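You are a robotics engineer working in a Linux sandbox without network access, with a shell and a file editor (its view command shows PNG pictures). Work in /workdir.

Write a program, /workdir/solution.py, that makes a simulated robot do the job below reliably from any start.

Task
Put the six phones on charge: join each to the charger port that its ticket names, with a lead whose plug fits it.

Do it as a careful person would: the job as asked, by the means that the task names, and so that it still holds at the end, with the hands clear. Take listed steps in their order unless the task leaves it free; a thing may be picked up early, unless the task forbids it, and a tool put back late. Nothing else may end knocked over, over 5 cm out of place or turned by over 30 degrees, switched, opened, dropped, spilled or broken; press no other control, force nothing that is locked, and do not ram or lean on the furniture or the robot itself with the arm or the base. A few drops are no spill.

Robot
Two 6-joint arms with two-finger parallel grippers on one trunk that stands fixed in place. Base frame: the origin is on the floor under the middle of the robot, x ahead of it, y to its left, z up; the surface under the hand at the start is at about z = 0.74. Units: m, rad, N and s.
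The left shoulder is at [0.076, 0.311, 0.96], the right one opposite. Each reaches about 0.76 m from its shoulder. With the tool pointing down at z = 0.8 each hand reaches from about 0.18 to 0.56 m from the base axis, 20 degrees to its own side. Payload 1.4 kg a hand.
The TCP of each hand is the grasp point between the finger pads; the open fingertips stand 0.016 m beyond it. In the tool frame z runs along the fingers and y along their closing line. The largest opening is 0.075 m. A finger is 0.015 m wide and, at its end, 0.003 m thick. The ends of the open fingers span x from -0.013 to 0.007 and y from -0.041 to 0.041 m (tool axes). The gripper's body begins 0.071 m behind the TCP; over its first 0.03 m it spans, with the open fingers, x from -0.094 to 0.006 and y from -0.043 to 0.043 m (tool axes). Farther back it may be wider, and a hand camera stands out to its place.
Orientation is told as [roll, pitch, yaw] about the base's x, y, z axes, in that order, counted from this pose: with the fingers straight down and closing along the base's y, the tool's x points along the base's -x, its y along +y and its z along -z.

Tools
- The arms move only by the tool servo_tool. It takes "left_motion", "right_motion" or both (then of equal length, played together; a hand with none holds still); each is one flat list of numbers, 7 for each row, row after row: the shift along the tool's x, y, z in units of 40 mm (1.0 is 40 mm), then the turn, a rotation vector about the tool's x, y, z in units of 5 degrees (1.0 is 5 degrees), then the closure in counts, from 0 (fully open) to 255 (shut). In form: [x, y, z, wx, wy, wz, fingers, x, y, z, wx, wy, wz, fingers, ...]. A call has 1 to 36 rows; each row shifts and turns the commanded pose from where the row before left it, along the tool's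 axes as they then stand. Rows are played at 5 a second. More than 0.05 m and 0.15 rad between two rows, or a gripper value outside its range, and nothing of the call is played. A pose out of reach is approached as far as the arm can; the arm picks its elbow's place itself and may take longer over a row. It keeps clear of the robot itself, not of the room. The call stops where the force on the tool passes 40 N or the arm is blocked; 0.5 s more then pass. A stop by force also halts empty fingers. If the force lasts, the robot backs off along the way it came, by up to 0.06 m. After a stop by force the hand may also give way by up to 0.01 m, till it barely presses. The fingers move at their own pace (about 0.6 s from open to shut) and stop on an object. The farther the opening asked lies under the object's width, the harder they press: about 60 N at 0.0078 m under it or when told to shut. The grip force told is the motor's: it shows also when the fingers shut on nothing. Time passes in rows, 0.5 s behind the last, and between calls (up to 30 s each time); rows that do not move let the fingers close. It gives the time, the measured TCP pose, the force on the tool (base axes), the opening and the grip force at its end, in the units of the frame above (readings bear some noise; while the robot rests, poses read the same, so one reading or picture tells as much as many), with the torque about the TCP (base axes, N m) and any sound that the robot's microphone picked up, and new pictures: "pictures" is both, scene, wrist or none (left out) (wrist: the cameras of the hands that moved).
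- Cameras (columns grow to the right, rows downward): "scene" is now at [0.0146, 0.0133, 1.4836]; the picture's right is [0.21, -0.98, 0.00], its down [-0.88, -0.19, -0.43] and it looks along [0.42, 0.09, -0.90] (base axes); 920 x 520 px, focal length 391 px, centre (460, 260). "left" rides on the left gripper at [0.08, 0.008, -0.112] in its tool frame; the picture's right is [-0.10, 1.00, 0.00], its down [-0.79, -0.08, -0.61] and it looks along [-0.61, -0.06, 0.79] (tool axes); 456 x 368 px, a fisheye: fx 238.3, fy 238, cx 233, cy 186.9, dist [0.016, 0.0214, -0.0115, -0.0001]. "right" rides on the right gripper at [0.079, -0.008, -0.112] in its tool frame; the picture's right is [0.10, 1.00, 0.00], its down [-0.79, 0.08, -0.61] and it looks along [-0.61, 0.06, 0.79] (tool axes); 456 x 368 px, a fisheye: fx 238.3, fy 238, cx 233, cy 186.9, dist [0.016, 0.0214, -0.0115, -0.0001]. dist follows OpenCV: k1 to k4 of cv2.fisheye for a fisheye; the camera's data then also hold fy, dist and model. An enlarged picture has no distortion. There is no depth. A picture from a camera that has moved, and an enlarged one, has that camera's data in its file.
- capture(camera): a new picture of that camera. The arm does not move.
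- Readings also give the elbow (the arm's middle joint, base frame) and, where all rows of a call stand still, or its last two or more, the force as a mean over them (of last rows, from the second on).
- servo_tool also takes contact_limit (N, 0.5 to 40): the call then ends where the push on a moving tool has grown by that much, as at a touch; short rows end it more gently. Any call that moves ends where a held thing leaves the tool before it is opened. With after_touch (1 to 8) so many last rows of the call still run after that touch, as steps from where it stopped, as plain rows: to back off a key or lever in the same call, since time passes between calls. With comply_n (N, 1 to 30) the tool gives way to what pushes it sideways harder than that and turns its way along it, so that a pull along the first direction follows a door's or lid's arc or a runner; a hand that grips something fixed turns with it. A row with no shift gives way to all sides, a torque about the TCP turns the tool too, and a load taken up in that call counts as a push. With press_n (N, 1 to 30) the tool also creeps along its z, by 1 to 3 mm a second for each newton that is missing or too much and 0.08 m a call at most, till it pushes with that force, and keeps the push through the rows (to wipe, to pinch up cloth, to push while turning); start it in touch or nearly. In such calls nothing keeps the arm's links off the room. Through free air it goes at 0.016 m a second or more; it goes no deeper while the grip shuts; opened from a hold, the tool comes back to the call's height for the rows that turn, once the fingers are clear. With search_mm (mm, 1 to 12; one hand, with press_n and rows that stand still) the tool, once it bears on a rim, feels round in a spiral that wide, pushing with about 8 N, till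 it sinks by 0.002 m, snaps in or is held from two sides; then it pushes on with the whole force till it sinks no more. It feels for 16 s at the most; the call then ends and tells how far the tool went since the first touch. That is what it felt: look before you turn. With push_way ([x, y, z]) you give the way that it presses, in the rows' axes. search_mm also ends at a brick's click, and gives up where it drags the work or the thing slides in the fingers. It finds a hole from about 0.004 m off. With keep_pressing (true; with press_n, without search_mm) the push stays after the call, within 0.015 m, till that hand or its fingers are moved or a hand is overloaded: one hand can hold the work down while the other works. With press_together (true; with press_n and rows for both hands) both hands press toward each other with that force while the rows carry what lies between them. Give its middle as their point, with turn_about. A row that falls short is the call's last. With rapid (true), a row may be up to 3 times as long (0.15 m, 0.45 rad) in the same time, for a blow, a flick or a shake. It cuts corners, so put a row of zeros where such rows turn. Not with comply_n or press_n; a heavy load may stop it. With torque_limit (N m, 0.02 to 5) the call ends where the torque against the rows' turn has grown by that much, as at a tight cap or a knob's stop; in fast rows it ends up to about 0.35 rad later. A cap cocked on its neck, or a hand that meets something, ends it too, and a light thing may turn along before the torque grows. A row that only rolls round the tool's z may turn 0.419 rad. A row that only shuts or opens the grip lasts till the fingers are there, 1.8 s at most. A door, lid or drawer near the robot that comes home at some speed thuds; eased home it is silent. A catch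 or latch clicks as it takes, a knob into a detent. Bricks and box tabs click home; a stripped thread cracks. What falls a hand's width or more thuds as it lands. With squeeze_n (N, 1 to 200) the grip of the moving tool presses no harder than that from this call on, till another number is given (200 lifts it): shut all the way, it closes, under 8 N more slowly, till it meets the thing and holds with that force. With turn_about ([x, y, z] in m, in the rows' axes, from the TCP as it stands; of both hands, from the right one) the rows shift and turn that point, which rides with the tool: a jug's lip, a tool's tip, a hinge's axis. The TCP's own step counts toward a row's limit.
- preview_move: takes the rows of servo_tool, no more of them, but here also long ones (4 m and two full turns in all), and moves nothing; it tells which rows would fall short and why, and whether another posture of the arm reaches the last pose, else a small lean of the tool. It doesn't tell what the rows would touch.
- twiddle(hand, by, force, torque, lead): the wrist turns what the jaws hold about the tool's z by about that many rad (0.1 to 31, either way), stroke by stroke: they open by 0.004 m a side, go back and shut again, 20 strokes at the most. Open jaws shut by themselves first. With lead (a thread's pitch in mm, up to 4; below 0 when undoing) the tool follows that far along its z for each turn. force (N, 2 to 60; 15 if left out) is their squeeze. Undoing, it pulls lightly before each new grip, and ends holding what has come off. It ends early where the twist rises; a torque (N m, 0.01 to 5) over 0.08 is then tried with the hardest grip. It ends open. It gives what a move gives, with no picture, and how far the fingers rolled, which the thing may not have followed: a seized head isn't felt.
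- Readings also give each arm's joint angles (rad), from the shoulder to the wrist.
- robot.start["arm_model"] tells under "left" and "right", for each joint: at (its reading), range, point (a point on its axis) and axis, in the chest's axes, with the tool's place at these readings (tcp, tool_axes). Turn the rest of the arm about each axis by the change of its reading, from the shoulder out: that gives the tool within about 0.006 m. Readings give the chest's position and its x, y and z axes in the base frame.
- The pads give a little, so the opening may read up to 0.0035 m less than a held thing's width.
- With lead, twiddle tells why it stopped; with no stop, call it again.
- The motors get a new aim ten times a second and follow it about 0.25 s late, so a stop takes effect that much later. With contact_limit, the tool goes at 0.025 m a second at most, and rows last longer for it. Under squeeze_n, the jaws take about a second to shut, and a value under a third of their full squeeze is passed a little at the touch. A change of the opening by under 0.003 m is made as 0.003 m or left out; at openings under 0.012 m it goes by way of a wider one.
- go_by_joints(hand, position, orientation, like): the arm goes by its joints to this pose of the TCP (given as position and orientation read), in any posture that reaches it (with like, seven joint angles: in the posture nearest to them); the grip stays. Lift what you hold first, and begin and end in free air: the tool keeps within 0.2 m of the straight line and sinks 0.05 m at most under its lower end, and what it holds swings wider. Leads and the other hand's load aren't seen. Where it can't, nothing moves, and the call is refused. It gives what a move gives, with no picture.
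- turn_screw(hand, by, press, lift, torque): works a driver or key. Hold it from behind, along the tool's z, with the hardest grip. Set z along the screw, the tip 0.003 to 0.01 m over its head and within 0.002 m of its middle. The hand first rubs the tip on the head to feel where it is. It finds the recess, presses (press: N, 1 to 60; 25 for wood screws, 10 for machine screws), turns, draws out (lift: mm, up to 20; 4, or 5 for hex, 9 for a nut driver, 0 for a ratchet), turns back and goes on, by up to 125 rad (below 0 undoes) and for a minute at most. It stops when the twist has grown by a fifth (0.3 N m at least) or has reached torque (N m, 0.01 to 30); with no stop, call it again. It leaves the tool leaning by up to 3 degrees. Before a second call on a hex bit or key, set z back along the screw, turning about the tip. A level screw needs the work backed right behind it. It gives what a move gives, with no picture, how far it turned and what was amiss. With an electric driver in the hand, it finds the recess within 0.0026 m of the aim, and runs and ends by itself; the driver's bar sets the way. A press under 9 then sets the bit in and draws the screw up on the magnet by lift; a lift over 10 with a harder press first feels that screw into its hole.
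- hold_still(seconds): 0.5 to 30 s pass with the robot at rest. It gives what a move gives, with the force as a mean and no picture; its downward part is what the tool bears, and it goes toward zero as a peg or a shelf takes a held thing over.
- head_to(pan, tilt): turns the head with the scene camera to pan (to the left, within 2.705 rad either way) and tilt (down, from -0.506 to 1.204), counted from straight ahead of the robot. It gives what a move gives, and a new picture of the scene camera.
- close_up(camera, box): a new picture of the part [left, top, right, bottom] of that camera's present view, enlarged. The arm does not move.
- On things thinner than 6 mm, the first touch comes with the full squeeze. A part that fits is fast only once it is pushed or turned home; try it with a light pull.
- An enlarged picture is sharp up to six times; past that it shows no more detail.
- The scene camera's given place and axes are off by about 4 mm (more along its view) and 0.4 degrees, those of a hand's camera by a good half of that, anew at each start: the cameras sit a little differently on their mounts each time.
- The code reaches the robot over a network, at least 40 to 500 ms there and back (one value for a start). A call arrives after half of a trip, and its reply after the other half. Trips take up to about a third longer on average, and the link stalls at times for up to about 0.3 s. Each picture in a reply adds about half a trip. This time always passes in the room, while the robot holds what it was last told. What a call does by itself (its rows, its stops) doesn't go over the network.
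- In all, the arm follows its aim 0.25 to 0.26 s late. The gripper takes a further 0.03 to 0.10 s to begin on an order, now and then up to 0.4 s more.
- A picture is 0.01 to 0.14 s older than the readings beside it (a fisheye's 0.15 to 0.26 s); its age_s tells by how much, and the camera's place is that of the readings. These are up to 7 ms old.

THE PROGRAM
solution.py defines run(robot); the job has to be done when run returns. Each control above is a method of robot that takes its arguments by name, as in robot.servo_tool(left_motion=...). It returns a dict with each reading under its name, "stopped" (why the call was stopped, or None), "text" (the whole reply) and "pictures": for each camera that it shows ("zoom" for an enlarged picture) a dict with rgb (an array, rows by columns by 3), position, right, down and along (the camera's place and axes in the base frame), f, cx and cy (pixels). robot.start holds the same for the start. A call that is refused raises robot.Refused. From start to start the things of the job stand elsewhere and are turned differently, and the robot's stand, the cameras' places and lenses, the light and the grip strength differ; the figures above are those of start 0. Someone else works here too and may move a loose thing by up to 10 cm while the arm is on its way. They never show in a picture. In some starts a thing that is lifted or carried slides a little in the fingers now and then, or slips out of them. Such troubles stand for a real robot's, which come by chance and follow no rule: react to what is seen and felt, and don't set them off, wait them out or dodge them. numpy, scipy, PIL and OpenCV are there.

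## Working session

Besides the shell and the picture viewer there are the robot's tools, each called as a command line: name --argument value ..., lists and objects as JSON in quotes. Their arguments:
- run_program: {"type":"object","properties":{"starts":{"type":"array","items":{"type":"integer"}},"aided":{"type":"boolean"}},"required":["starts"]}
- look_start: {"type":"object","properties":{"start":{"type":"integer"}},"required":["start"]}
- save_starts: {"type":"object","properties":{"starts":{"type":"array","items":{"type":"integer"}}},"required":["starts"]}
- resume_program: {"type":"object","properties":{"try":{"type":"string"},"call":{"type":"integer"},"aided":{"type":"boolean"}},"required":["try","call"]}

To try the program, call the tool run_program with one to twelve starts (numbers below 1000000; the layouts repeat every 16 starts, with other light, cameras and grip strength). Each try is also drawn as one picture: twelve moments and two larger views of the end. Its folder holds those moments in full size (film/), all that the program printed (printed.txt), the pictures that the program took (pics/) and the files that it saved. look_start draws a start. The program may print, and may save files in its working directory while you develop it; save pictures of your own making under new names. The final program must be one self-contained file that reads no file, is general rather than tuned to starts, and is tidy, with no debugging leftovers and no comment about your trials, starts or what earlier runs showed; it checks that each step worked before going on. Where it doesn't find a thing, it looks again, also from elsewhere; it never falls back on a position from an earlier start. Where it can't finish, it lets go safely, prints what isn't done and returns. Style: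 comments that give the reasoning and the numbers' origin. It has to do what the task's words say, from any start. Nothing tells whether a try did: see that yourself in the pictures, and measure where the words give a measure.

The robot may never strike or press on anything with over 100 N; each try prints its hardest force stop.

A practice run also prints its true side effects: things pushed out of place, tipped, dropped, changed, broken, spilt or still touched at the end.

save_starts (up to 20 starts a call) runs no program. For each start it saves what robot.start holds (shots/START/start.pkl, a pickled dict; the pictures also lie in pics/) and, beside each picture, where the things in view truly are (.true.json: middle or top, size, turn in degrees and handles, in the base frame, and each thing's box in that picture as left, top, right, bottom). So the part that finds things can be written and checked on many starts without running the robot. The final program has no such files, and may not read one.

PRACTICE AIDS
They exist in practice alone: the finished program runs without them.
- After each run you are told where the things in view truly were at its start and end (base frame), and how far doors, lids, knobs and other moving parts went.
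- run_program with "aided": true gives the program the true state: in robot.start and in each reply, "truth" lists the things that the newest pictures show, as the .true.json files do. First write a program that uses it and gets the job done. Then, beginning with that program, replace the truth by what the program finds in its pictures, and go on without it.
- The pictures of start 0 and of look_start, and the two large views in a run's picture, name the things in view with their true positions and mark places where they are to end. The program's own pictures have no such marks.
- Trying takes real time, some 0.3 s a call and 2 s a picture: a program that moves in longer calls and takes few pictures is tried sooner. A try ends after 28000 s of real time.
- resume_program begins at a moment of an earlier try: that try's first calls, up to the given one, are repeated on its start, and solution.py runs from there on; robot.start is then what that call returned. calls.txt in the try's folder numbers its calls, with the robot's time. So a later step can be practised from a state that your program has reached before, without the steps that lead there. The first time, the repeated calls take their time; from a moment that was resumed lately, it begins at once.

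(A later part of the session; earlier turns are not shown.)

```bash
cd /workdir; cat > dev/exp.py <<'E'
import numpy as np, pickle, os, time
from scipy.spatial.transform import Rotation as Rot
np.set_printoptions(precision=4,suppress=True,linewidth=200)
R0=np.diag([-1.,1,-1])
def rpy2R(rpy): return Rot.from_euler('xyz',rpy).as_matrix()@R0
def R2rpy(R): return Rot.from_matrix(R@R0.T).as_euler('xyz')
def ori(tilt,yaw): return rpy2R([0,-np.radians(tilt),np.radians(yaw)])
def proj(p,X):
    d=np.array(X)-p['position']; z=d@p['along']
    x,y=(d@p['right'])/z,(d@p['down'])/z
    if p.get('model')=='fisheye':
        r=np.hypot(x,y); th=np.arctan(r); k=p['dist']
        s=th*(1+k[0]*th**2+k[1]*th**4+k[2]*th**6+k[3]*th**8)/r; x*=s;y*=s
    return p['cx']+p['f']*x, p['cy']+p['f']*y
class Arm:
    def __init__(s,robot,side):
        s.robot,s.side=robot,side; s.read(robot.start); s.cp,s.cR=s.p.copy(),s.R.copy(); s.g=0
    def read(s,r):
        s.r=r; s.p=np.array(r[s.side+'_position']); s.R=rpy2R(r[s.side+'_orientation']); s.F=np.array(r[s.side+'_force']); s.w=r[s.side+'_grip_width']
    def show(s,tag=''):
        print(tag,'t',s.r['time'],'p',s.p,'err mm',np.round((s.p-s.cp)*1e3,1),'rot',np.round(np.degrees(Rot.from_matrix(s.R@s.cR.T).as_rotvec()),1),'F',s.F,'w',s.w,s.r[s.side+'_grasp_force'],'stop',s.r['stopped'])
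    def move(s,p=None,R=None,g=None,step=0.03,hold=0,tag='',**kw):
        p=s.cp if p is None else np.array(p,float); R=s.cR if R is None else R
        if g is not None: s.g=g
        rv=Rot.from_matrix(s.cR.T@R).as_rotvec()
        n=int(max(1,np.ceil(np.linalg.norm(p-s.cp)/step),np.ceil(np.linalg.norm(rv)/0.12)))
        rows=[];Rk=s.cR
        for k in range(n):
            rows+=list(Rk.T@(p-s.cp)/n/0.04)+list(np.degrees(rv)/n/5)+[s.g]
            Rk=Rk@Rot.from_rotvec(rv/n).as_matrix()
        rows+=[0,0,0,0,0,0,s.g]*hold
        r=s.robot.servo_tool(**{s.side+'_motion':[float(x) for x in rows]},**kw)
        s.cp,s.cR=p,R; s.read(r); s.show(tag); return r
    def joints(s,p,R):
        r=s.robot.go_by_joints(hand=s.side,position=[float(x) for x in p],orientation=[float(x) for x in R2rpy(R)])
        s.cp,s.cR=np.array(p,float),R; s.read(r); s.show('joints'); return r
def zoom(robot,cam,p,X,k=6):
    u,v=proj(p,X); h,w=p['rgb'].shape[:2]
    return robot.close_up(camera=cam,box=[int(u-w/2/k),int(v-h/2/k),int(u+w/2/k),int(v+h/2/k)])['pictures']['zoom']
E
cat > solution.py <<'E'
import sys; sys.path.insert(0,'/workdir/dev')
from exp import *
def run(robot):
    print(os.getcwd(), os.cpu_count())
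    L=Arm(robot,'left'); Rt=Arm(robot,'right')
    Rt.joints([0.25,-0.5,1.0],ori(0,0))
    L.move([0.42,0.09,0.85],ori(30,-31),g=130,tag='above')
    for i in range(3): L.move(tag='zero')
    L.move(hold=4,tag='hold')
    for d in [1,1,1,1,1,-1,-1,-1,-1,-1,-1,-1,-1]: L.move(L.cp+[0,0,d*1e-3],tag=f'z{d}')
    for d in [1,1,1,1,1,-1,-1,-1,-1,-1,-1,-1,-1]: L.move(L.cp+[0,d*1e-3,0],tag=f'y{d}')
    r=L.move([0.42,0.09,0.80],tag='low',pictures='both')
    print(r['text'])
    z=robot.close_up(camera='left',box=[152,122,304,245])['pictures']['zoom']
    print({k:(v if k!='rgb' else v.shape) for k,v in z.items()})
    z=robot.close_up(camera='left',box=[0,0,456,368])['pictures']['zoom']
    print({k:(v if k!='rgb' else v.shape) for k,v in z.items()})
    z=robot.close_up(camera='left',box=[200,170,276,231])['pictures']['zoom']
    print({k:(v if k!='rgb' else v.shape) for k,v in z.items()})
    r=Rt.joints([0.40,-0.12,0.80],ori(40,70))
    r=robot.capture(camera='right')
    zoom(robot,'right',r['pictures']['right'],L.p+[-0.04,0,0.04],2)
    zoom(robot,'right',r['pictures']['right'],L.p,6)
E
```

```text
(no output)
```

run_program --starts '[0]'

```text
start 0: the program ran to its end; ended at 34 s after 40 calls; force stops 0; side effects: none; picture: runs/003_start0/film.png
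truly, at the start (base frame, m): white lead middle [0.346, -0.005, 0.742]; white wide plug middle [0.488, -0.022, 0.744], turned -105.0 degrees; white small plug middle [0.478, -0.062, 0.744], turned -105.0 degrees; black lead middle [0.37, 0.342, 0.742]; black wide plug middle [0.514, 0.342, 0.744], turned -98.0 degrees; black pin plug middle [0.511, 0.3, 0.744], turned -98.0 degrees; yellow lead middle [0.37, -0.192, 0.742]; yellow wide plug middle [0.514, -0.171, 0.744], turned -112.0 degrees; yellow small plug middle [0.499, -0.21, 0.744], turned -112.0 degrees; teal lead middle [0.333, 0.289, 0.743]; teal wide plug middle [0.468, 0.248, 0.744], turned -110.0 degrees; teal small plug middle [0.455, 0.208, 0.744], turned -117.0 degrees; pink lead middle [0.301, 0.136, 0.742]; pink wide plug middle [0.433, 0.081, 0.744], turned -121.0 degrees; pink small plug middle [0.412, 0.044, 0.744], turned -121.0 degrees; brown lead middle [0.275, -0.083, 0.742]
truly, at the end (base frame, m): white lead middle [0.346, -0.005, 0.742]; white wide plug middle [0.488, -0.022, 0.744], turned -105.0 degrees; white small plug middle [0.478, -0.062, 0.744], turned -105.0 degrees; black lead middle [0.37, 0.342, 0.742]; black wide plug middle [0.514, 0.342, 0.744], turned -98.0 degrees; black pin plug middle [0.511, 0.3, 0.744], turned -98.0 degrees; yellow lead middle [0.37, -0.192, 0.742]; yellow wide plug middle [0.514, -0.171, 0.744], turned -112.0 degrees; yellow small plug middle [0.499, -0.21, 0.744], turned -112.0 degrees; teal lead middle [0.333, 0.289, 0.743]; teal wide plug middle [0.468, 0.248, 0.744], turned -110.0 degrees; teal small plug middle [0.455, 0.208, 0.744], turned -117.0 degrees; pink lead middle [0.301, 0.136, 0.742]; pink wide plug middle [0.433, 0.081,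 0.744], turned -121.0 degrees; pink small plug middle [0.412, 0.044, 0.744], turned -121.0 degrees; brown lead middle [0.275, -0.083, 0.742]
1  0.6  3.8] rot [-0.2  0.  -0.1] F [-1.8  0.5  0.7] w 0.037 0.1 stop None
y-1 t 26.9 p [0.4188 0.0924 0.8508] err mm [-1.2  1.4  3.8] rot [-0.2  0.  -0.1] F [-0.9  0.7  1.3] w 0.037 0.1 stop None
y-1 t 27.7 p [0.4182 0.0913 0.8508] err mm [-1.8  1.3  3.8] rot [-0.2  0.  -0.2] F [-1.2  1.2  0.5] w 0.037 0.0 stop None
y-1 t 28.5 p [0.4182 0.0912 0.8508] err mm [-1.8  2.2  3.8] rot [-0.2  0.  -0.2] F [-2.4  1.9  1.2] w 0.037 0.0 stop None
y-1 t 29.3 p [0.4181 0.0909 0.8508] err mm [-1.9  2.9  3.8] rot [-0.3  0.1 -0.3] F [-1.3  1.6  0.3] w 0.037 0.1 stop None
y-1 t 30.1 p [0.418  0.0908 0.8508] err mm [-2.   3.8  3.8] rot [-0.3  0.  -0.1] F [-2.1  3.1  1.3] w 0.037 0.1 stop None
low t 31.1 p [0.4154 0.0934 0.8062] err mm [-4.6  3.4  6.2] rot [0.4 1.1 0. ] F [ 0.7 -0.3  0.8] w 0.037 0.1 stop None
time: 31.1
left_position: [0.4154, 0.0934, 0.8062]
left_orientation: [-0.005, -0.504, -0.538]
left_force: [0.7, -0.3, 0.8]
left_ft_torque: [0.01, 0.08, -0.02]
left_grip_width: 0.037
left_grasp_force: 0.1
left_joint angles: [0.524, 0.461, 0.0, 2.032, 0.145, 1.559, -0.012]
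left_elbow: [0.1789, 0.2309, 1.1958]
right_position: [0.253, -0.5028, 0.9975]
right_orientation: [0.0, 0.0, -0.007]
right_force: [1.6, -1.5, 0.9]
right_ft_torque: [-0.03, -0.03, -0.02]
right_grip_width: 0.075
right_grasp_force: 0.0
right_joint angles: [-0.709, 0.154, 0.0, 1.59, 1.398, 1.571, -0.702]
right_elbow: [0.106, -0.339, 1.221]
left joints allow a turn about the tool's z of: [2.094, -2.094]
chest position: [0.0001, 0.0001, 0.9601]
chest axes: [[1.0, 0.0, 0.0], [0.0, 1.0, 0.0], [0.0, 0.0, 1.0]]
head pan, tilt: [0.215, 1.122]
{'position': array([0.3164, 0.1625, 0.8638]), 'right': array([0.5845, 0.8102, 0.043 ]), 'down': array([ 0.2844, -0.2543,  0.9243]), 'along': array([ 0.7599, -0.5282, -0.379 ]), 'f': 674.8, 'cx': 243.7, 'cy': 238.5, 'age_s': 0.183, 'rgb': (456, 456, 3)}
{'position': array([0.3171, 0.1622, 0.8634]), 'right': array([0.584 , 0.8105, 0.044 ]), 'down': array([ 0.2806, -0.2524,  0.926 ]), 'along': array([ 0.7617, -0.5285, -0.3749]), 'f': 106.3, 'cx': 227.8, 'cy': 227.8, 'age_s': 0.19, 'rgb': (456, 456, 3)}
{'position': array([0.3173, 0.1621, 0.8633]), 'right': array([0.5841, 0.8105, 0.0441]), 'down': array([ 0.2799, -0.2521,  0.9263]), 'along': array([ 0.7619, -0.5287, -0.3741]), 'f': 1403.7, 'cx': 197.3, 'cy': 145.1, 'age_s': 0.196, 'rgb': (456, 456, 3)}
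joints t 33.1 p [ 0.3923 -0.129   0.8005] err mm [-7.7 -9.   0.5] rot [-2.4  2.9 -1.4] F [ 0.4 -0.1  2.1] w 0.075 0.1 stop None
```

```bash
cd /workdir; head -36 runs/003_start0/printed.txt; ls runs/003_start0/pics; cat > dev/mont.py <<'E'
import sys
from PIL import Image, ImageDraw
import os
def mont(files,out,cols=3,rot=True,size=None):
    ims=[]
    for f in files:
        im=Image.open(f).convert('RGB')
        if rot and im.width==456: im=im.rotate(180)
        if size: im=im.resize((size,int(size*im.height/im.width)),Image.LANCZOS)
        ImageDraw.Draw(im).text((3,3),os.path.basename(f),fill=(255,255,0))
        ims.append(im)
    w=max(i.width for i in ims);h=max(i.height for i in ims)
    W=Image.new('RGB',(w*min(cols,len(ims)),h*((len(ims)+cols-1)//cols)))
    for k,i in enumerate(ims): W.paste(i,((k%cols)*w,(k//cols)*h))
    W.save(out)
if __name__=='__main__':
    a=sys.argv[1:]; cols=3;size=None
    while a[0][0]=='-':
        if a[0]=='-c': cols=int(a[1])
        if a[0]=='-s': size=int(a[1])
        a=a[2:]
    mont(a[1:],a[0],cols,size=size)
E
python3 dev/mont.py -c 4 v/a.png $(ls runs/003_start0/pics/*.png | grep -v -e 000_ -e scene)
```

```text
/workdir/runs/003_start0 2
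joints t 1.6 p [ 0.2563 -0.5018  0.9977] err mm [ 6.3 -1.8 -2.3] rot [-0.4 -0.4 -3. ] F [ 3.  -1.8  2.2] w 0.075 0.1 stop None
above t 5.2 p [0.4101 0.0957 0.8479] err mm [-9.9  5.7 -2.1] rot [ 0.6  1.8 -0.5] F [-3.6  1.7 -0.5] w 0.037 0.0 stop None
zero t 6.0 p [0.4146 0.0939 0.8493] err mm [-5.4  3.9 -0.7] rot [ 0.2  0.8 -0.3] F [-2.7  3.6  0.4] w 0.037 0.1 stop None
zero t 6.8 p [0.4147 0.0938 0.8494] err mm [-5.3  3.8 -0.6] rot [ 0.2  0.8 -0.3] F [-3.4  1.6 -0.4] w 0.037 0.1 stop None
zero t 7.7 p [0.4148 0.0937 0.8494] err mm [-5.2  3.7 -0.6] rot [ 0.2  0.8 -0.3] F [-2.8  2.5  0.5] w 0.037 0.1 stop None
hold t 9.2 p [0.4149 0.0935 0.8495] err mm [-5.1  3.5 -0.5] rot [ 0.2  0.8 -0.3] F [-3.2  3.   0.2] w 0.037 0.0 stop None
z1 t 10.0 p [0.415  0.0934 0.8496] err mm [-5.   3.4 -1.4] rot [ 0.2  0.8 -0.3] F [-2.   3.5  0.3] w 0.037 0.1 stop None
z1 t 10.8 p [0.4151 0.0934 0.8497] err mm [-4.9  3.4 -2.3] rot [ 0.1  0.7 -0.3] F [-2.6  2.2 -0.7] w 0.037 0.1 stop None
z1 t 11.6 p [0.4151 0.0933 0.8498] err mm [-4.9  3.3 -3.2] rot [ 0.1  0.7 -0.3] F [-2.5  2.  -0.6] w 0.037 0.0 stop None
z1 t 12.5 p [0.4151 0.0932 0.85  ] err mm [-4.9  3.2 -4. ] rot [ 0.1  0.7 -0.3] F [-2.9  1.3 -0.8] w 0.037 0.0 stop None
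z1 t 13.3 p [0.4151 0.0931 0.8501] err mm [-4.9  3.1 -4.9] rot [ 0.1  0.7 -0.3] F [-1.6  1.1 -1.8] w 0.037 0.1 stop None
z-1 t 14.1 p [0.4152 0.093  0.8502] err mm [-4.8  3.  -3.8] rot [ 0.1  0.7 -0.3] F [-2.2  1.9 -0.9] w 0.037 0.0 stop None
z-1 t 14.9 p [0.4153 0.0929 0.8502] err mm [-4.7  2.9 -2.8] rot [ 0.1  0.7 -0.3] F [-2.2  1.4 -0.3] w 0.037 0.1 stop None
z-1 t 15.7 p [0.4153 0.0929 0.8502] err mm [-4.7  2.9 -1.8] rot [ 0.1  0.6 -0.3] F [-1.6  2.1 -0.3] w 0.037 0.1 stop None
z-1 t 16.5 p [0.4154 0.0928 0.8502] err mm [-4.6  2.8 -0.8] rot [ 0.1  0.6 -0.3] F [-1.7  1.2  0.8] w 0.037 0.0 stop None
z-1 t 17.3 p [0.4155 0.0927 0.8502] err mm [-4.5  2.7  0.2] rot [ 0.1  0.6 -0.3] F [-2.   2.  -0.5] w 0.037 0.0 stop None
z-1 t 18.1 p [0.4159 0.0925 0.8503] err mm [-4.1  2.5  1.3] rot [ 0.   0.6 -0.3] F [-2.3  1.6  0.5] w 0.037 0.2 stop None
z-1 t 18.9 p [0.417  0.0919 0.8506] err mm [-3.   1.9  2.6] rot [-0.1  0.4 -0.3] F [-0.7  1.1  0.4] w 0.037 0.1 stop None
z-1 t 19.7 p [0.4175 0.0915 0.8508] err mm [-2.5  1.5  3.8] rot [-0.2  0.2 -0.3] F [-0.9  1.4  1.2] w 0.037 0.0 stop None
y1 t 20.6 p [0.4181 0.092  0.851 ] err mm [-1.9  1.   4. ] rot [-0.2  0.1 -0.1] F [-1.2  0.3  1.2] w 0.037 0.0 stop None
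y1 t 21.3 p [0.4184 0.0923 0.851 ] err mm [-1.6  0.3  4. ] rot [-0.3  0.1 -0.1] F [-0.4  0.2  0.8] w 0.037 0.0 stop None
y1 t 22.1 p [0.4187 0.0927 0.8509] err mm [-1.3 -0.3  3.9] rot [-0.3  0.1 -0.1] F [-0.9  0.7  0.9] w 0.037 0.1 stop None
y1 t 22.9 p [0.4191 0.0931 0.8509] err mm [-0.9 -0.9  3.9] rot [-0.3  0.1 -0. ] F [-0.9  0.8  1.3] w 0.037 0.1 stop None
y1 t 23.7 p [0.419  0.0932 0.8509] err mm [-1.  -1.8  3.9] rot [-0.3  0.1 -0. ] F [-0.4 -1.6  1.2] w 0.037 0.1 stop None
y-1 t 24.5 p [0.4189 0.0932 0.8509] err mm [-1.1 -0.8  3.9] rot [-0.3  0.1 -0. ] F [ 0.4 -0.1  1.5] w 0.037 0.0 stop None
y-1 t 25.3 p [0.4186 0.0928 0.8508] err mm [-1.4 -0.2  3.8] rot [-0.2  0.   0. ] F [ 0.  -0.4  1. ] w 0.037 0.0 stop None
y-1 t 26.1 p [0.4189 0.0926 0.8508] err mm [-1.1  0.6  3.8] rot [-0.2  0.  -0.1] F [-1.8  0.5  0.7] w 0.037 0.1 stop None
y-1 t 26.9 p [0.4188 0.0924 0.8508] err mm [-1.2  1.4  3.8] rot [-0.2  0.  -0.1] F [-0.9  0.7  1.3] w 0.037 0.1 stop None
y-1 t 27.7 p [0.4182 0.0913 0.8508] err mm [-1.8  1.3  3.8] rot [-0.2  0.  -0.2] F [-1.2  1.2  0.5] w 0.037 0.0 stop None
y-1 t 28.5 p [0.4182 0.0912 0.8508] err mm [-1.8  2.2  3.8] rot [-0.2  0.  -0.2] F [-2.4  1.9  1.2] w 0.037 0.0 stop None
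y-1 t 29.3 p [0.4181 0.0909 0.8508] err mm [-1.9  2.9  3.8] rot [-0.3  0.1 -0.3] F [-1.3  1.6  0.3] w 0.037 0.1 stop None
y-1 t 30.1 p [0.418  0.0908 0.8508] err mm [-2.   3.8  3.8] rot [-0.3  0.  -0.1] F [-2.1  3.1  1.3] w 0.037 0.1 stop None
low t 31.1 p [0.4154 0.0934 0.8062] err mm [-4.6  3.4  6.2] rot [0.4 1.1 0. ] F [ 0.7 -0.3  0.8] w 0.037 0.1 stop None
time: 31.1
left_position: [0.4154, 0.0934, 0.8062]
000_left.json
000_left.png
000_right.json
000_right.png
000_scene.json
000_scene.png
038_left.json
038_left.png
038_scene.json
038_scene.png
039_zoom.json
039_zoom.png
040_zoom.json
040_zoom.png
041_zoom.json
041_zoom.png
043_right.json
043_right.png
044_zoom.json
044_zoom.png
045_zoom.json
045_zoom.png
```

View /workdir/v/a.png

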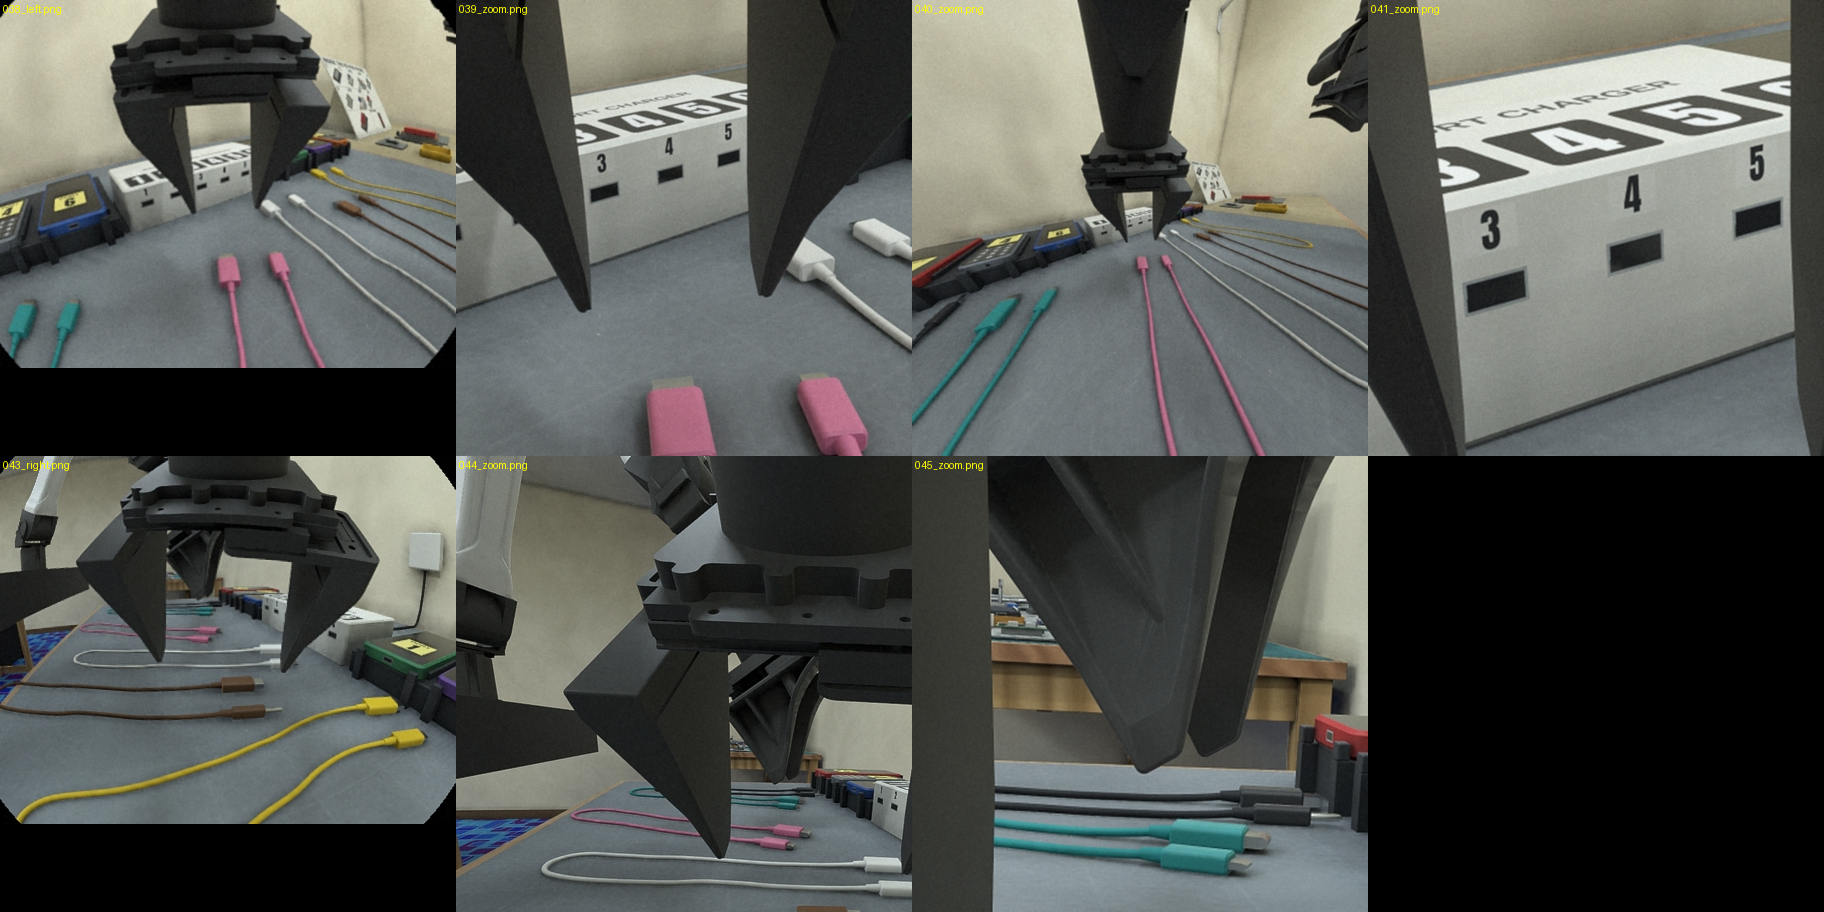

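```bash
cd /workdir; cat >> dev/exp.py <<'E'
IDX=[0,1,3,4,5,6]
class Kin:
    def __init__(s,m):
        s.ax=np.array(m['axis'],float)[IDX]; s.ax/=np.linalg.norm(s.ax,axis=1)[:,None]
        s.pt=np.array(m['point'],float)[IDX]+[0,0,0.96]; s.q0=np.array(m['at'])[IDX]; s.rg=np.array(m['range'])[IDX]
        s.tcp=np.array(m['tcp'])+[0,0,0.96]; s.R0=Rot.from_matrix(np.array(m['tool_axes']).T).as_matrix()
    def fk(s,q,jac=False):
        R=np.eye(3); t=np.zeros(3); A=[];P=[]
        rs=Rot.from_rotvec(s.ax*(q-s.q0)[:,None]).as_matrix()
        for a,p,r in zip(s.ax,s.pt,rs):
            A.append(R@a);P.append(R@p+t)
            t=R@(p-r@p)+t; R=R@r
        p=R@s.tcp+t
        if jac: return p,R@s.R0,np.vstack([np.cross(A,p-np.array(P)).T,np.array(A).T])
        return p,R@s.R0
    def ik(s,p,R,q):
        q=np.array(q,float)
        for i in range(30):
            pp,RR,J=s.fk(q,True); e=np.r_[p-pp,Rot.from_matrix(R@RR.T).as_rotvec()]
            dq=np.linalg.solve(J.T@J+1e-6*np.eye(6),J.T@e); q+=dq*min(1,0.3/ (np.abs(dq).max()+1e-12))
            if np.abs(dq).max()<1e-7: break
        return q
E
cat > solution.py <<'E'
import sys; sys.path.insert(0,'/workdir/dev')
from exp import *
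def run(robot):
    rng=np.random.default_rng(0)
    log=[]
    for side,sg in (('left',1),('right',-1)):
        A=Arm(robot,side); K=Kin(robot.start['arm_model'][side])
        A.move([0.50,0.15*sg,0.84],ori(30,0),g=200,tag='above',hold=3)
        q0=K.ik(A.cp,A.cR,np.array(A.r[side+'_joint angles'])[IDX])
        q=q0.copy()
        amp=np.array([.03,.03,.03,.06,.06,.1]); d=np.ones(6)
        for i in range(70):
            if i<40:
                q=q+d*amp*rng.uniform(0.05,0.35,6); d=np.where(np.abs(q-q0)>amp,-np.sign(q-q0),d)
            else: q=q0+amp*rng.uniform(-1,1,6)*0.8
            p,R=K.fk(q); r=A.move(p,R,hold=0 if i%2 else 2)
            log.append((side,q.copy(),p,R,{k:v for k,v in r.items() if k!='pictures'}))
        A.move([0.35,0.3*sg,0.9],ori(30,0))
    pickle.dump((robot.start['arm_model'],log),open('log.pkl','wb'))
E
```

```text
(no output)
```

run_program --starts '[0,1]'

```text
start 0: the program ran to its end; ended at 153 s after 144 calls; force stops 0; side effects: none; picture: runs/004_start0/film.png
truly, at the start (base frame, m): white lead middle [0.346, -0.005, 0.742]; white wide plug middle [0.488, -0.022, 0.744], turned -105.0 degrees; white small plug middle [0.478, -0.062, 0.744], turned -105.0 degrees; black lead middle [0.37, 0.342, 0.742]; black wide plug middle [0.514, 0.342, 0.744], turned -98.0 degrees; black pin plug middle [0.511, 0.3, 0.744], turned -98.0 degrees; yellow lead middle [0.37, -0.192, 0.742]; yellow wide plug middle [0.514, -0.171, 0.744], turned -112.0 degrees; yellow small plug middle [0.499, -0.21, 0.744], turned -112.0 degrees; teal lead middle [0.333, 0.289, 0.743]; teal wide plug middle [0.468, 0.248, 0.744], turned -110.0 degrees; teal small plug middle [0.455, 0.208, 0.744], turned -117.0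 degrees; pink lead middle [0.301, 0.136, 0.742]; pink wide plug middle [0.433, 0.081, 0.744], turned -121.0 degrees; pink small plug middle [0.412, 0.044, 0.744], turned -121.0 degrees; brown lead middle [0.275, -0.083, 0.742]
truly, at the end (base frame, m): white lead middle [0.346, -0.005, 0.742]; white wide plug middle [0.488, -0.022, 0.744], turned -105.0 degrees; white small plug middle [0.478, -0.062, 0.744], turned -105.0 degrees; black lead middle [0.37, 0.342, 0.742]; black wide plug middle [0.514, 0.342, 0.744], turned -98.0 degrees; black pin plug middle [0.511, 0.3, 0.744], turned -98.0 degrees; yellow lead middle [0.37, -0.192, 0.742]; yellow wide plug middle [0.514, -0.171, 0.744], turned -112.0 degrees; yellow small plug middle [0.499, -0.21, 0.744], turned -112.0 degrees; teal lead middle [0.333, 0.289, 0.743]; teal wide plug middle [0.468, 0.248, 0.744], turned -110.0 degrees; teal small plug middle [0.455, 0.208, 0.744], turned -117.0 degrees; pink lead middle [0.301, 0.136, 0.742]; pink wide plug middle [0.433, 0.081, 0.744], turned -121.0 degrees; pink small plug middle [0.412, 0.044, 0.744], turned -121.0 degrees; brown lead middle [0.275, -0.083, 0.742]
3.7 -1.2 -0.6] w 0.0161 0.1 stop None
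 t 132.4 p [ 0.4933 -0.1479  0.8368] err mm [ -9.4  -2.3 -12.1] rot [ 0.9  2.7 -0.7] F [-0.1 -0.9 -1.9] w 0.0161 0.2 stop None
 t 133.6 p [ 0.4947 -0.1536  0.8369] err mm [0.1 1.9 3.7] rot [ 1.   0.2 -0.1] F [0.9 1.6 0.4] w 0.0161 0.1 stop None
 t 134.4 p [ 0.4979 -0.1621  0.8372] err mm [-5.6 -1.3  0.1] rot [-0.2  0.1 -0.9] F [-5.  -2.3  0. ] w 0.0161 0.1 stop None
 t 135.6 p [ 0.504  -0.1638  0.8372] err mm [-0.9  3.1  8.8] rot [ 0.6 -0.3  0.2] F [-0.7 -0.2  1.8] w 0.0161 0.1 stop None
 t 136.4 p [ 0.4962 -0.1557  0.835 ] err mm [ 9.1 -2.9  7.1] rot [-1.1 -2.5  0.5] F [-1.8 -0.4  0.4] w 0.0161 0.1 stop None
 t 137.6 p [ 0.4907 -0.1556  0.8342] err mm [ 1.2 -1.5 -3.5] rot [ 0.3  0.1 -0.7] F [ 0.1 -1.1 -0.8] w 0.0161 0.0 stop None
 t 138.4 p [ 0.4889 -0.1399  0.8356] err mm [ 0.4 -7.   4. ] rot [-1.3 -0.8  1.1] F [-5.2 -2.1  0.1] w 0.0161 0.1 stop None
 t 139.6 p [ 0.4906 -0.1395  0.8374] err mm [ -9.3  -0.2 -11.2] rot [ 0.1  2.4 -0.2] F [ 0.1  0.4 -1.4] w 0.0161 0.0 stop None
 t 140.4 p [ 0.4997 -0.1401  0.8403] err mm [-7.6  0.7 -7.8] rot [-0.3  2.1 -1.6] F [ 2.   1.2 -0.1] w 0.0161 0.1 stop None
 t 141.6 p [ 0.5018 -0.1479  0.8391] err mm [ 0.5  2.1 -6.7] rot [-0.3  0.7  0.7] F [ 4.   2.4 -1. ] w 0.0161 0.0 stop None
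 t 142.4 p [ 0.501  -0.1471  0.8396] err mm [-4.1 -0.6 -7. ] rot [0.9 1.3 0.6] F [ 0.8  0.1 -0.9] w 0.0161 0.2 stop None
 t 143.6 p [ 0.5038 -0.1549  0.8384] err mm [3.9 0.7 4.3] rot [-0.4 -1.2  0.5] F [-0.1 -0.1  0.6] w 0.0161 0.0 stop None
 t 144.4 p [ 0.4988 -0.1518  0.8367] err mm [10.9 -2.3 13.4] rot [-0.  -2.8  0.5] F [-1.1 -0.2  1.2] w 0.0161 0.1 stop None
 t 145.8 p [ 0.4962 -0.1446  0.8377] err mm [ -9.8  -3.  -14.7] rot [-0.4  2.8  0.5] F [-0.4 -1.1 -0.9] w 0.0161 0.1 stop None
 t 146.8 p [ 0.5043 -0.1522  0.8389] err mm [0.1 2.8 1.9] rot [ 0.3  0.1 -0.5] F [2.2 1.6 0.3] w 0.0161 0.1 stop None
 t 148.0 p [ 0.4926 -0.1545  0.8345] err mm [0.7 2.6 3.9] rot [ 1.  -0.8  0.3] F [-4.5 -2.2  0.7] w 0.0161 0.1 stop None
 t 148.8 p [ 0.4967 -0.1537  0.8358] err mm [-5.3 -2.2  3.1] rot [-0.6  0.7 -1. ] F [-3.5 -0.9  0.4] w 0.0161 0.1 stop None
 t 150.0 p [ 0.4879 -0.1451  0.8346] err mm [4.8 0.5 0.1] rot [ 0.4 -0.9 -0.7] F [ 1.  -0.9  0.6] w 0.0161 0.1 stop None
 t 151.1 p [ 0.4973 -0.151   0.8392] err mm [-8.2 -2.5 -1.3] rot [-1.5  0.9  1.4] F [-5.  -2.2 -0.2] w 0.0161 0.2 stop None
 t 153.3 p [ 0.3612 -0.3014  0.9048] err mm [11.2 -1.4  4.8] rot [-0.2 -1.7 -1.7] F [2.2 1.  1.1] w 0.0161 0.1 stop None

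start 1: the program ran to its end; ended at 183 s after 144 calls; force stops 0; side effects: none; picture: runs/004_start1/film.png
truly, at the start (base frame, m): white lead middle [0.309, 0.044, 0.742]; white wide plug middle [0.45, 0.021, 0.744], turned -108.0 degrees; white small plug middle [0.438, -0.019, 0.744], turned -108.0 degrees; black lead middle [0.308, 0.218, 0.742]; black wide plug middle [0.422, 0.305, 0.745], turned -64.0 degrees; black pin plug middle [0.446, 0.27, 0.744], turned -62.0 degrees; yellow lead middle [0.32, -0.236, 0.743]; yellow wide plug middle [0.461, -0.241, 0.744], turned -98.0 degrees; yellow small plug middle [0.458, -0.283, 0.744], turned -100.0 degrees; teal lead middle [0.297, 0.246, 0.743]; teal wide plug middle [0.438, 0.21, 0.745], turned -115.0 degrees; teal small plug middle [0.417, 0.169, 0.744], turned -111.0 degrees; pink lead middle [0.365, 0.107, 0.743]; pink wide plug middle [0.494, 0.176, 0.744], turned -94.0 degrees; pink small plug middle [0.492, 0.134, 0.744], turned -94.0 degrees; brown lead middle [0.295, -0.193, 0.742]
truly, at the end (base frame, m): white lead middle [0.309, 0.044, 0.742]; white wide plug middle [0.45, 0.021, 0.744], turned -108.0 degrees; white small plug middle [0.438, -0.019, 0.744], turned -108.0 degrees; black lead middle [0.308, 0.218, 0.742]; black wide plug middle [0.422, 0.305, 0.745], turned -64.0 degrees; black pin plug middle [0.446, 0.27, 0.744], turned -62.0 degrees; yellow lead middle [0.32, -0.236, 0.743]; yellow wide plug middle [0.461, -0.241, 0.744], turned -98.0 degrees; yellow small plug middle [0.458, -0.283, 0.744], turned -100.0 degrees; teal lead middle [0.297, 0.246, 0.743]; teal wide plug middle [0.438, 0.21, 0.745], turned -115.0 degrees; teal small plug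 middle [0.417, 0.169, 0.744], turned -111.0 degrees; pink lead middle [0.365, 0.107, 0.743]; pink wide plug middle [0.494, 0.176, 0.744], turned -94.0 degrees; pink small plug middle [0.492, 0.134, 0.744], turned -94.0 degrees; brown lead middle [0.295, -0.193, 0.742]
 1.4  0.3] F [-3.3 -1.2 -0.3] w 0.016 0.2 stop None
 t 158.1 p [ 0.4959 -0.1482  0.8398] err mm [-6.8 -2.5 -9.1] rot [ 0.7  2.3 -0.9] F [ 1.3 -0.5 -1.4] w 0.016 0.1 stop None
 t 159.5 p [ 0.4952 -0.1521  0.838 ] err mm [0.6 3.4 4.8] rot [ 0.9  0.  -0.1] F [ 1.5 -0.1  0.5] w 0.016 0.0 stop None
 t 160.5 p [ 0.4972 -0.1612  0.8376] err mm [-6.3 -0.4  0.5] rot [-0.3 -0.  -0.9] F [-3.8 -0.7  0.2] w 0.016 0.0 stop None
 t 161.9 p [ 0.5013 -0.1637  0.8371] err mm [-3.6  3.2  8.7] rot [0.5 0.1 0.4] F [-2.2 -0.1  0.5] w 0.016 0.1 stop None
 t 163.1 p [ 0.4911 -0.1555  0.834 ] err mm [ 4.  -2.7  6.1] rot [-0.7 -1.4  0.2] F [-1.4 -0.1 -0.4] w 0.016 0.1 stop None
 t 164.4 p [ 0.489  -0.1576  0.8343] err mm [-0.5 -3.5 -3.4] rot [ 0.3  0.6 -0.9] F [ 2.5  0.5 -0.6] w 0.016 0.0 stop None
 t 165.4 p [ 0.4843 -0.1411  0.8335] err mm [-4.2 -8.2  1.9] rot [-1.6 -0.1  1.1] F [-4.3 -1.9 -0.1] w 0.016 0.1 stop None
 t 166.8 p [ 0.4876 -0.1416  0.8358] err mm [-12.3  -2.3 -12.8] rot [-0.4  2.7 -0.4] F [ 0.8 -1.1 -1.2] w 0.016 0.2 stop None
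 t 167.8 p [ 0.4971 -0.1416  0.8387] err mm [-10.2  -0.8  -9.4] rot [-0.7  2.3 -1.5] F [ 1.2  1.6 -0.3] w 0.016 0.2 stop None
 t 169.3 p [ 0.5004 -0.1456  0.8392] err mm [-0.9  4.4 -6.6] rot [-0.3  0.5  0.8] F [ 4.7  2.4 -1.6] w 0.016 0.1 stop None
 t 170.3 p [ 0.5008 -0.1478  0.8396] err mm [-4.3 -1.3 -7. ] rot [0.8 1.1 0.4] F [ 1.   0.2 -0.7] w 0.016 0.0 stop None
 t 171.8 p [ 0.5005 -0.1526  0.8377] err mm [0.6 3.  3.6] rot [-0.5 -1.   0.4] F [-2.3 -0.8 -0.3] w 0.016 0.1 stop None
 t 172.7 p [ 0.4948 -0.1495  0.8355] err mm [ 6.9 -0.  12.2] rot [-0.2 -2.4  0.4] F [-1.7 -1.9  0.6] w 0.016 0.0 stop None
 t 174.3 p [ 0.4967 -0.1471  0.8393] err mm [ -9.3  -5.5 -13.1] rot [-0.7  2.8 -0.1] F [-0.5 -2.  -1.6] w 0.016 0.0 stop None
 t 175.3 p [ 0.5031 -0.1503  0.8406] err mm [-1.1  4.7  3.6] rot [ 0.1  0.2 -0.6] F [1.6 2.1 1.1] w 0.016 0.1 stop None
 t 176.7 p [ 0.4929 -0.155   0.8364] err mm [1.  2.1 5.8] rot [ 0.6 -1.1  0.3] F [-2.4 -2.8  0.4] w 0.016 0.0 stop None
 t 177.7 p [ 0.4976 -0.1526  0.8378] err mm [-4.4 -1.1  5.1] rot [-0.6  0.3 -1.4] F [-2.8 -0.6  0.9] w 0.016 0.1 stop None
 t 179.1 p [ 0.489  -0.1447  0.8358] err mm [5.9 0.9 1.3] rot [ 0.5 -1.2 -1. ] F [ 2.8  1.2 -0.1] w 0.016 0.1 stop None
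 t 180.3 p [ 0.4997 -0.1487  0.8424] err mm [-5.8 -0.2  1.9] rot [-1.3  0.2  1.5] F [-4.1 -1.5  0.5] w 0.016 0.1 stop None
 t 182.7 p [ 0.3609 -0.2997  0.9048] err mm [10.9  0.3  4.8] rot [-0.2 -1.5 -1.8] F [ 2.9 -0.6  0.6] w 0.016 0.0 stop None
```

```bash
python3 -c "import matplotlib; print(matplotlib.__version__)"; pip list 2>/dev/null; which gcc g++ cc
```

```text
Traceback (most recent call last):
  File "<string>", line 1, in <module>
    import matplotlib; print(matplotlib.__version__)
    ^^^^^^^^^^^^^^^^^
ModuleNotFoundError: No module named 'matplotlib'
which: no gcc in (/usr/local/sbin:/usr/local/bin:/usr/sbin:/usr/bin:/sbin:/bin)
which: no g++ in (/usr/local/sbin:/usr/local/bin:/usr/sbin:/usr/bin:/sbin:/bin)
which: no cc in (/usr/local/sbin:/usr/local/bin:/usr/sbin:/usr/bin:/sbin:/bin)
```

```bash
cd /workdir; cat > dev/plot.py <<'E'
import numpy as np, cv2
COL=[(200,0,0),(0,0,220),(0,150,0),(0,140,255),(200,0,200),(150,150,0),(0,0,0),(120,120,120)]
def panel(series,title='',w=600,h=280,dots=False):
    im=np.full((h,w,3),255,np.uint8)
    xs=np.concatenate([np.asarray(s[0],float) for s in series]); ys=np.concatenate([np.asarray(s[1],float) for s in series])
    x0,x1,y0,y1=np.nanmin(xs),np.nanmax(xs),np.nanmin(ys),np.nanmax(ys)
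    if x1==x0:x1+=1
    if y1==y0:y1+=1
    X=lambda x:int(50+(x-x0)/(x1-x0)*(w-60)); Y=lambda y:int(h-20-(y-y0)/(y1-y0)*(h-40))
    for y in np.linspace(y0,y1,5):
        cv2.line(im,(50,Y(y)),(w-10,Y(y)),(225,225,225)); cv2.putText(im,f'{y:.3g}',(0,Y(y)+4),0,0.38,(0,0,0))
    for x in np.linspace(x0,x1,5): cv2.putText(im,f'{x:.3g}',(X(x)-15,h-5),0,0.38,(0,0,0))
    if y0<0<y1: cv2.line(im,(50,Y(0)),(w-10,Y(0)),(150,150,150))
    for k,s in enumerate(series):
        pts=[(X(a),Y(b)) for a,b in zip(s[0],s[1]) if np.isfinite(b)]
        if not dots: cv2.polylines(im,[np.array(pts,np.int32)],False,COL[k%8],1,cv2.LINE_AA)
        for p in pts: cv2.circle(im,p,2,COL[k%8],-1)
    cv2.putText(im,title,(55,13),0,0.45,(0,0,0)); return im
def grid(ps,cols,out):
    while len(ps)%cols: ps.append(np.full_like(ps[0],255))
    cv2.imwrite(out,np.vstack([np.hstack(ps[i:i+cols]) for i in range(0,len(ps),cols)]))
E
python3 - <<'E'
import sys; sys.path.insert(0,'dev')
from exp import *; from plot import *
ps=[]
for run in ['004_start0','004_start1']:
  m,log=pickle.load(open(f'runs/{run}/log.pkl','rb'))
  for side in ('left','right'):
    K=Kin(m[side]); L=[l for l in log if l[0]==side]
    qc=np.array([l[1] for l in L]); qm=np.array([np.array(l[4][side+'_joint angles'])[IDX] for l in L])
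    pe=np.array([K.fk(q)[0]-l[4][side+'_position'] for q,l in zip(qm,L)])
    print(run,side,'q',qm.mean(0),'fk err',pe.mean(0)*1e3,pe.std(0)*1e3)
    qk=np.array([K.ik(np.array(l[4][side+'_position']),rpy2R(l[4][side+'_orientation']),q) for q,l in zip(qm,L)])
    print('  ik-q',(qk-qm).mean(0),(qk-qm).std(0))
    tau=np.array([K.fk(q,True)[2].T@np.r_[l[4][side+'_force'],l[4][side+'_ft_torque']] for q,l in zip(qm,L)])
    e=qk-qc
    for j in range(6):
        c=np.polyfit(e[:,j],tau[:,j],1); print('   j',j,'kp',c, 'res',np.std(tau[:,j]-np.polyval(c,e[:,j])), 'e range',e[:,j].min(),e[:,j].max())
    if run=='004_start0':
      for j in range(6): ps.append(panel([(range(70),(qc[:,j]-qc[:,j].mean())*1e3),(range(70),(qk[:,j]-qc[:,j].mean())*1e3),(range(70),e[:,j]*1e3)],f'{side} j{j}'))
grid(ps,3,'v/a.png')
E
```

```text
004_start0 left q [0.3663 0.5683 1.7107 0.3787 1.7493 0.3201] fk err [ 0.0374 -0.0217  0.0895] [0.289  0.3353 0.3554]
  ik-q [ 0.      0.0001  0.0002 -0.0002  0.0001 -0.0001] [0.0008 0.0008 0.0012 0.0012 0.0009 0.0009]
   j 0 kp [28.7089 -0.0656] res 0.23593244256435625 e range -0.011486576457836406 0.009431009253988432
   j 1 kp [26.6921  0.1488] res 0.473714991479114 e range -0.02267168781850537 0.02906919103802519
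   j 2 kp [47.4827  0.0093] res 0.5224967207739857 e range -0.01845293391348357 0.025891173595132155
   j 3 kp [3.7906 0.1202] res 0.4547248908115435 e range -0.031077723698076043 0.03421138143215585
   j 4 kp [-0.9583  0.0225] res 0.1139156383527452 e range -0.016438323681664313 0.015931196512138035
   j 5 kp [ 3.712  -0.0101] res 0.04502570353862074 e range -0.03209523720498492 0.024800399537364737
004_start0 right q [0.3651 0.5662 1.7122 0.3775 1.7456 0.3248] fk err [0.0195 0.0122 0.0884] [0.2372 0.3027 0.2851]
  ik-q [-0.      0.0003 -0.0002  0.0002 -0.0002 -0.0002] [0.0007 0.0008 0.0013 0.0015 0.001  0.0008]
   j 0 kp [26.1027 -0.0004] res 0.2651974970894904 e range -0.010981707015599196 0.008201427402373007
   j 1 kp [27.3321  0.1468] res 0.5194464808430187 e range -0.0243982029954134 0.0309696156532846
   j 2 kp [57.7573 -0.0359] res 0.51829040121744 e range -0.01805577683529469 0.027892667791939996
   j 3 kp [10.5794  0.1318] res 0.49908335732352554 e range -0.03254202969055969 0.03029248455980993
   j 4 kp [0.4507 0.007 ] res 0.11308624004543182 e range -0.03423840244866572 0.024812020014184366
   j 5 kp [ 3.1046 -0.0124] res 0.04966947072448818 e range -0.03509589020601106 0.03525466944917166
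004_start1 left q [0.3656 0.5695 1.7078 0.3802 1.7483 0.3193] fk err [ 0.0815 -0.082   0.0976] [0.246  0.3109 0.3274]
  ik-q [-0.0002  0.0001  0.0001  0.0002 -0.0002 -0.0002] [0.0007 0.0008 0.0011 0.0011 0.0008 0.001 ]
   j 0 kp [30.9445  0.0305] res 0.2904815468243897 e range -0.011895671189480705 0.00995950670937451
   j 1 kp [32.5928  0.038 ] res 0.4485157161917471 e range -0.022600787291341073 0.031708684015261834
   j 2 kp [49.2779  0.0759] res 0.41603223740296286 e range -0.02352262851607234 0.029289012031683548
   j 3 kp [3.8622 0.0857] res 0.43735086388151695 e range -0.03910574184505217 0.03076325744029168
   j 4 kp [ 0.6364 -0.0006] res 0.13167501259048173 e range -0.026801524159888013 0.019462663289998794
   j 5 kp [2.5921 0.0001] res 0.03990977312156722 e range -0.03306906251712405 0.021970334566788263
004_start1 right q [0.3668 0.5649 1.7094 0.3806 1.7496 0.3261] fk err [-0.0342  0.0898  0.0262] [0.2817 0.3073 0.301 ]
  ik-q [-0.0002  0.0001 -0.0001  0.     -0.0001 -0.0002] [0.0007 0.0007 0.0012 0.0012 0.001  0.0007]
   j 0 kp [29.5995 -0.0343] res 0.27224226526146555 e range -0.011547093759892046 0.011590738250153776
   j 1 kp [24.978   0.1295] res 0.4792473796937775 e range -0.025122122131971736 0.03107369741559518
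   j 2 kp [42.6604  0.0753] res 0.5636303924010928 e range -0.019348320233139926 0.0269643460385669
   j 3 kp [10.5742  0.053 ] res 0.4584322595542291 e range -0.01934725566721779 0.027345868569622456
   j 4 kp [-1.1548  0.0005] res 0.12197411256108562 e range -0.026704105013066748 0.022073406361372783
   j 5 kp [ 3.6552 -0.0158] res 0.04972889296964746 e range -0.03407784257103191 0.03198176746183429
```

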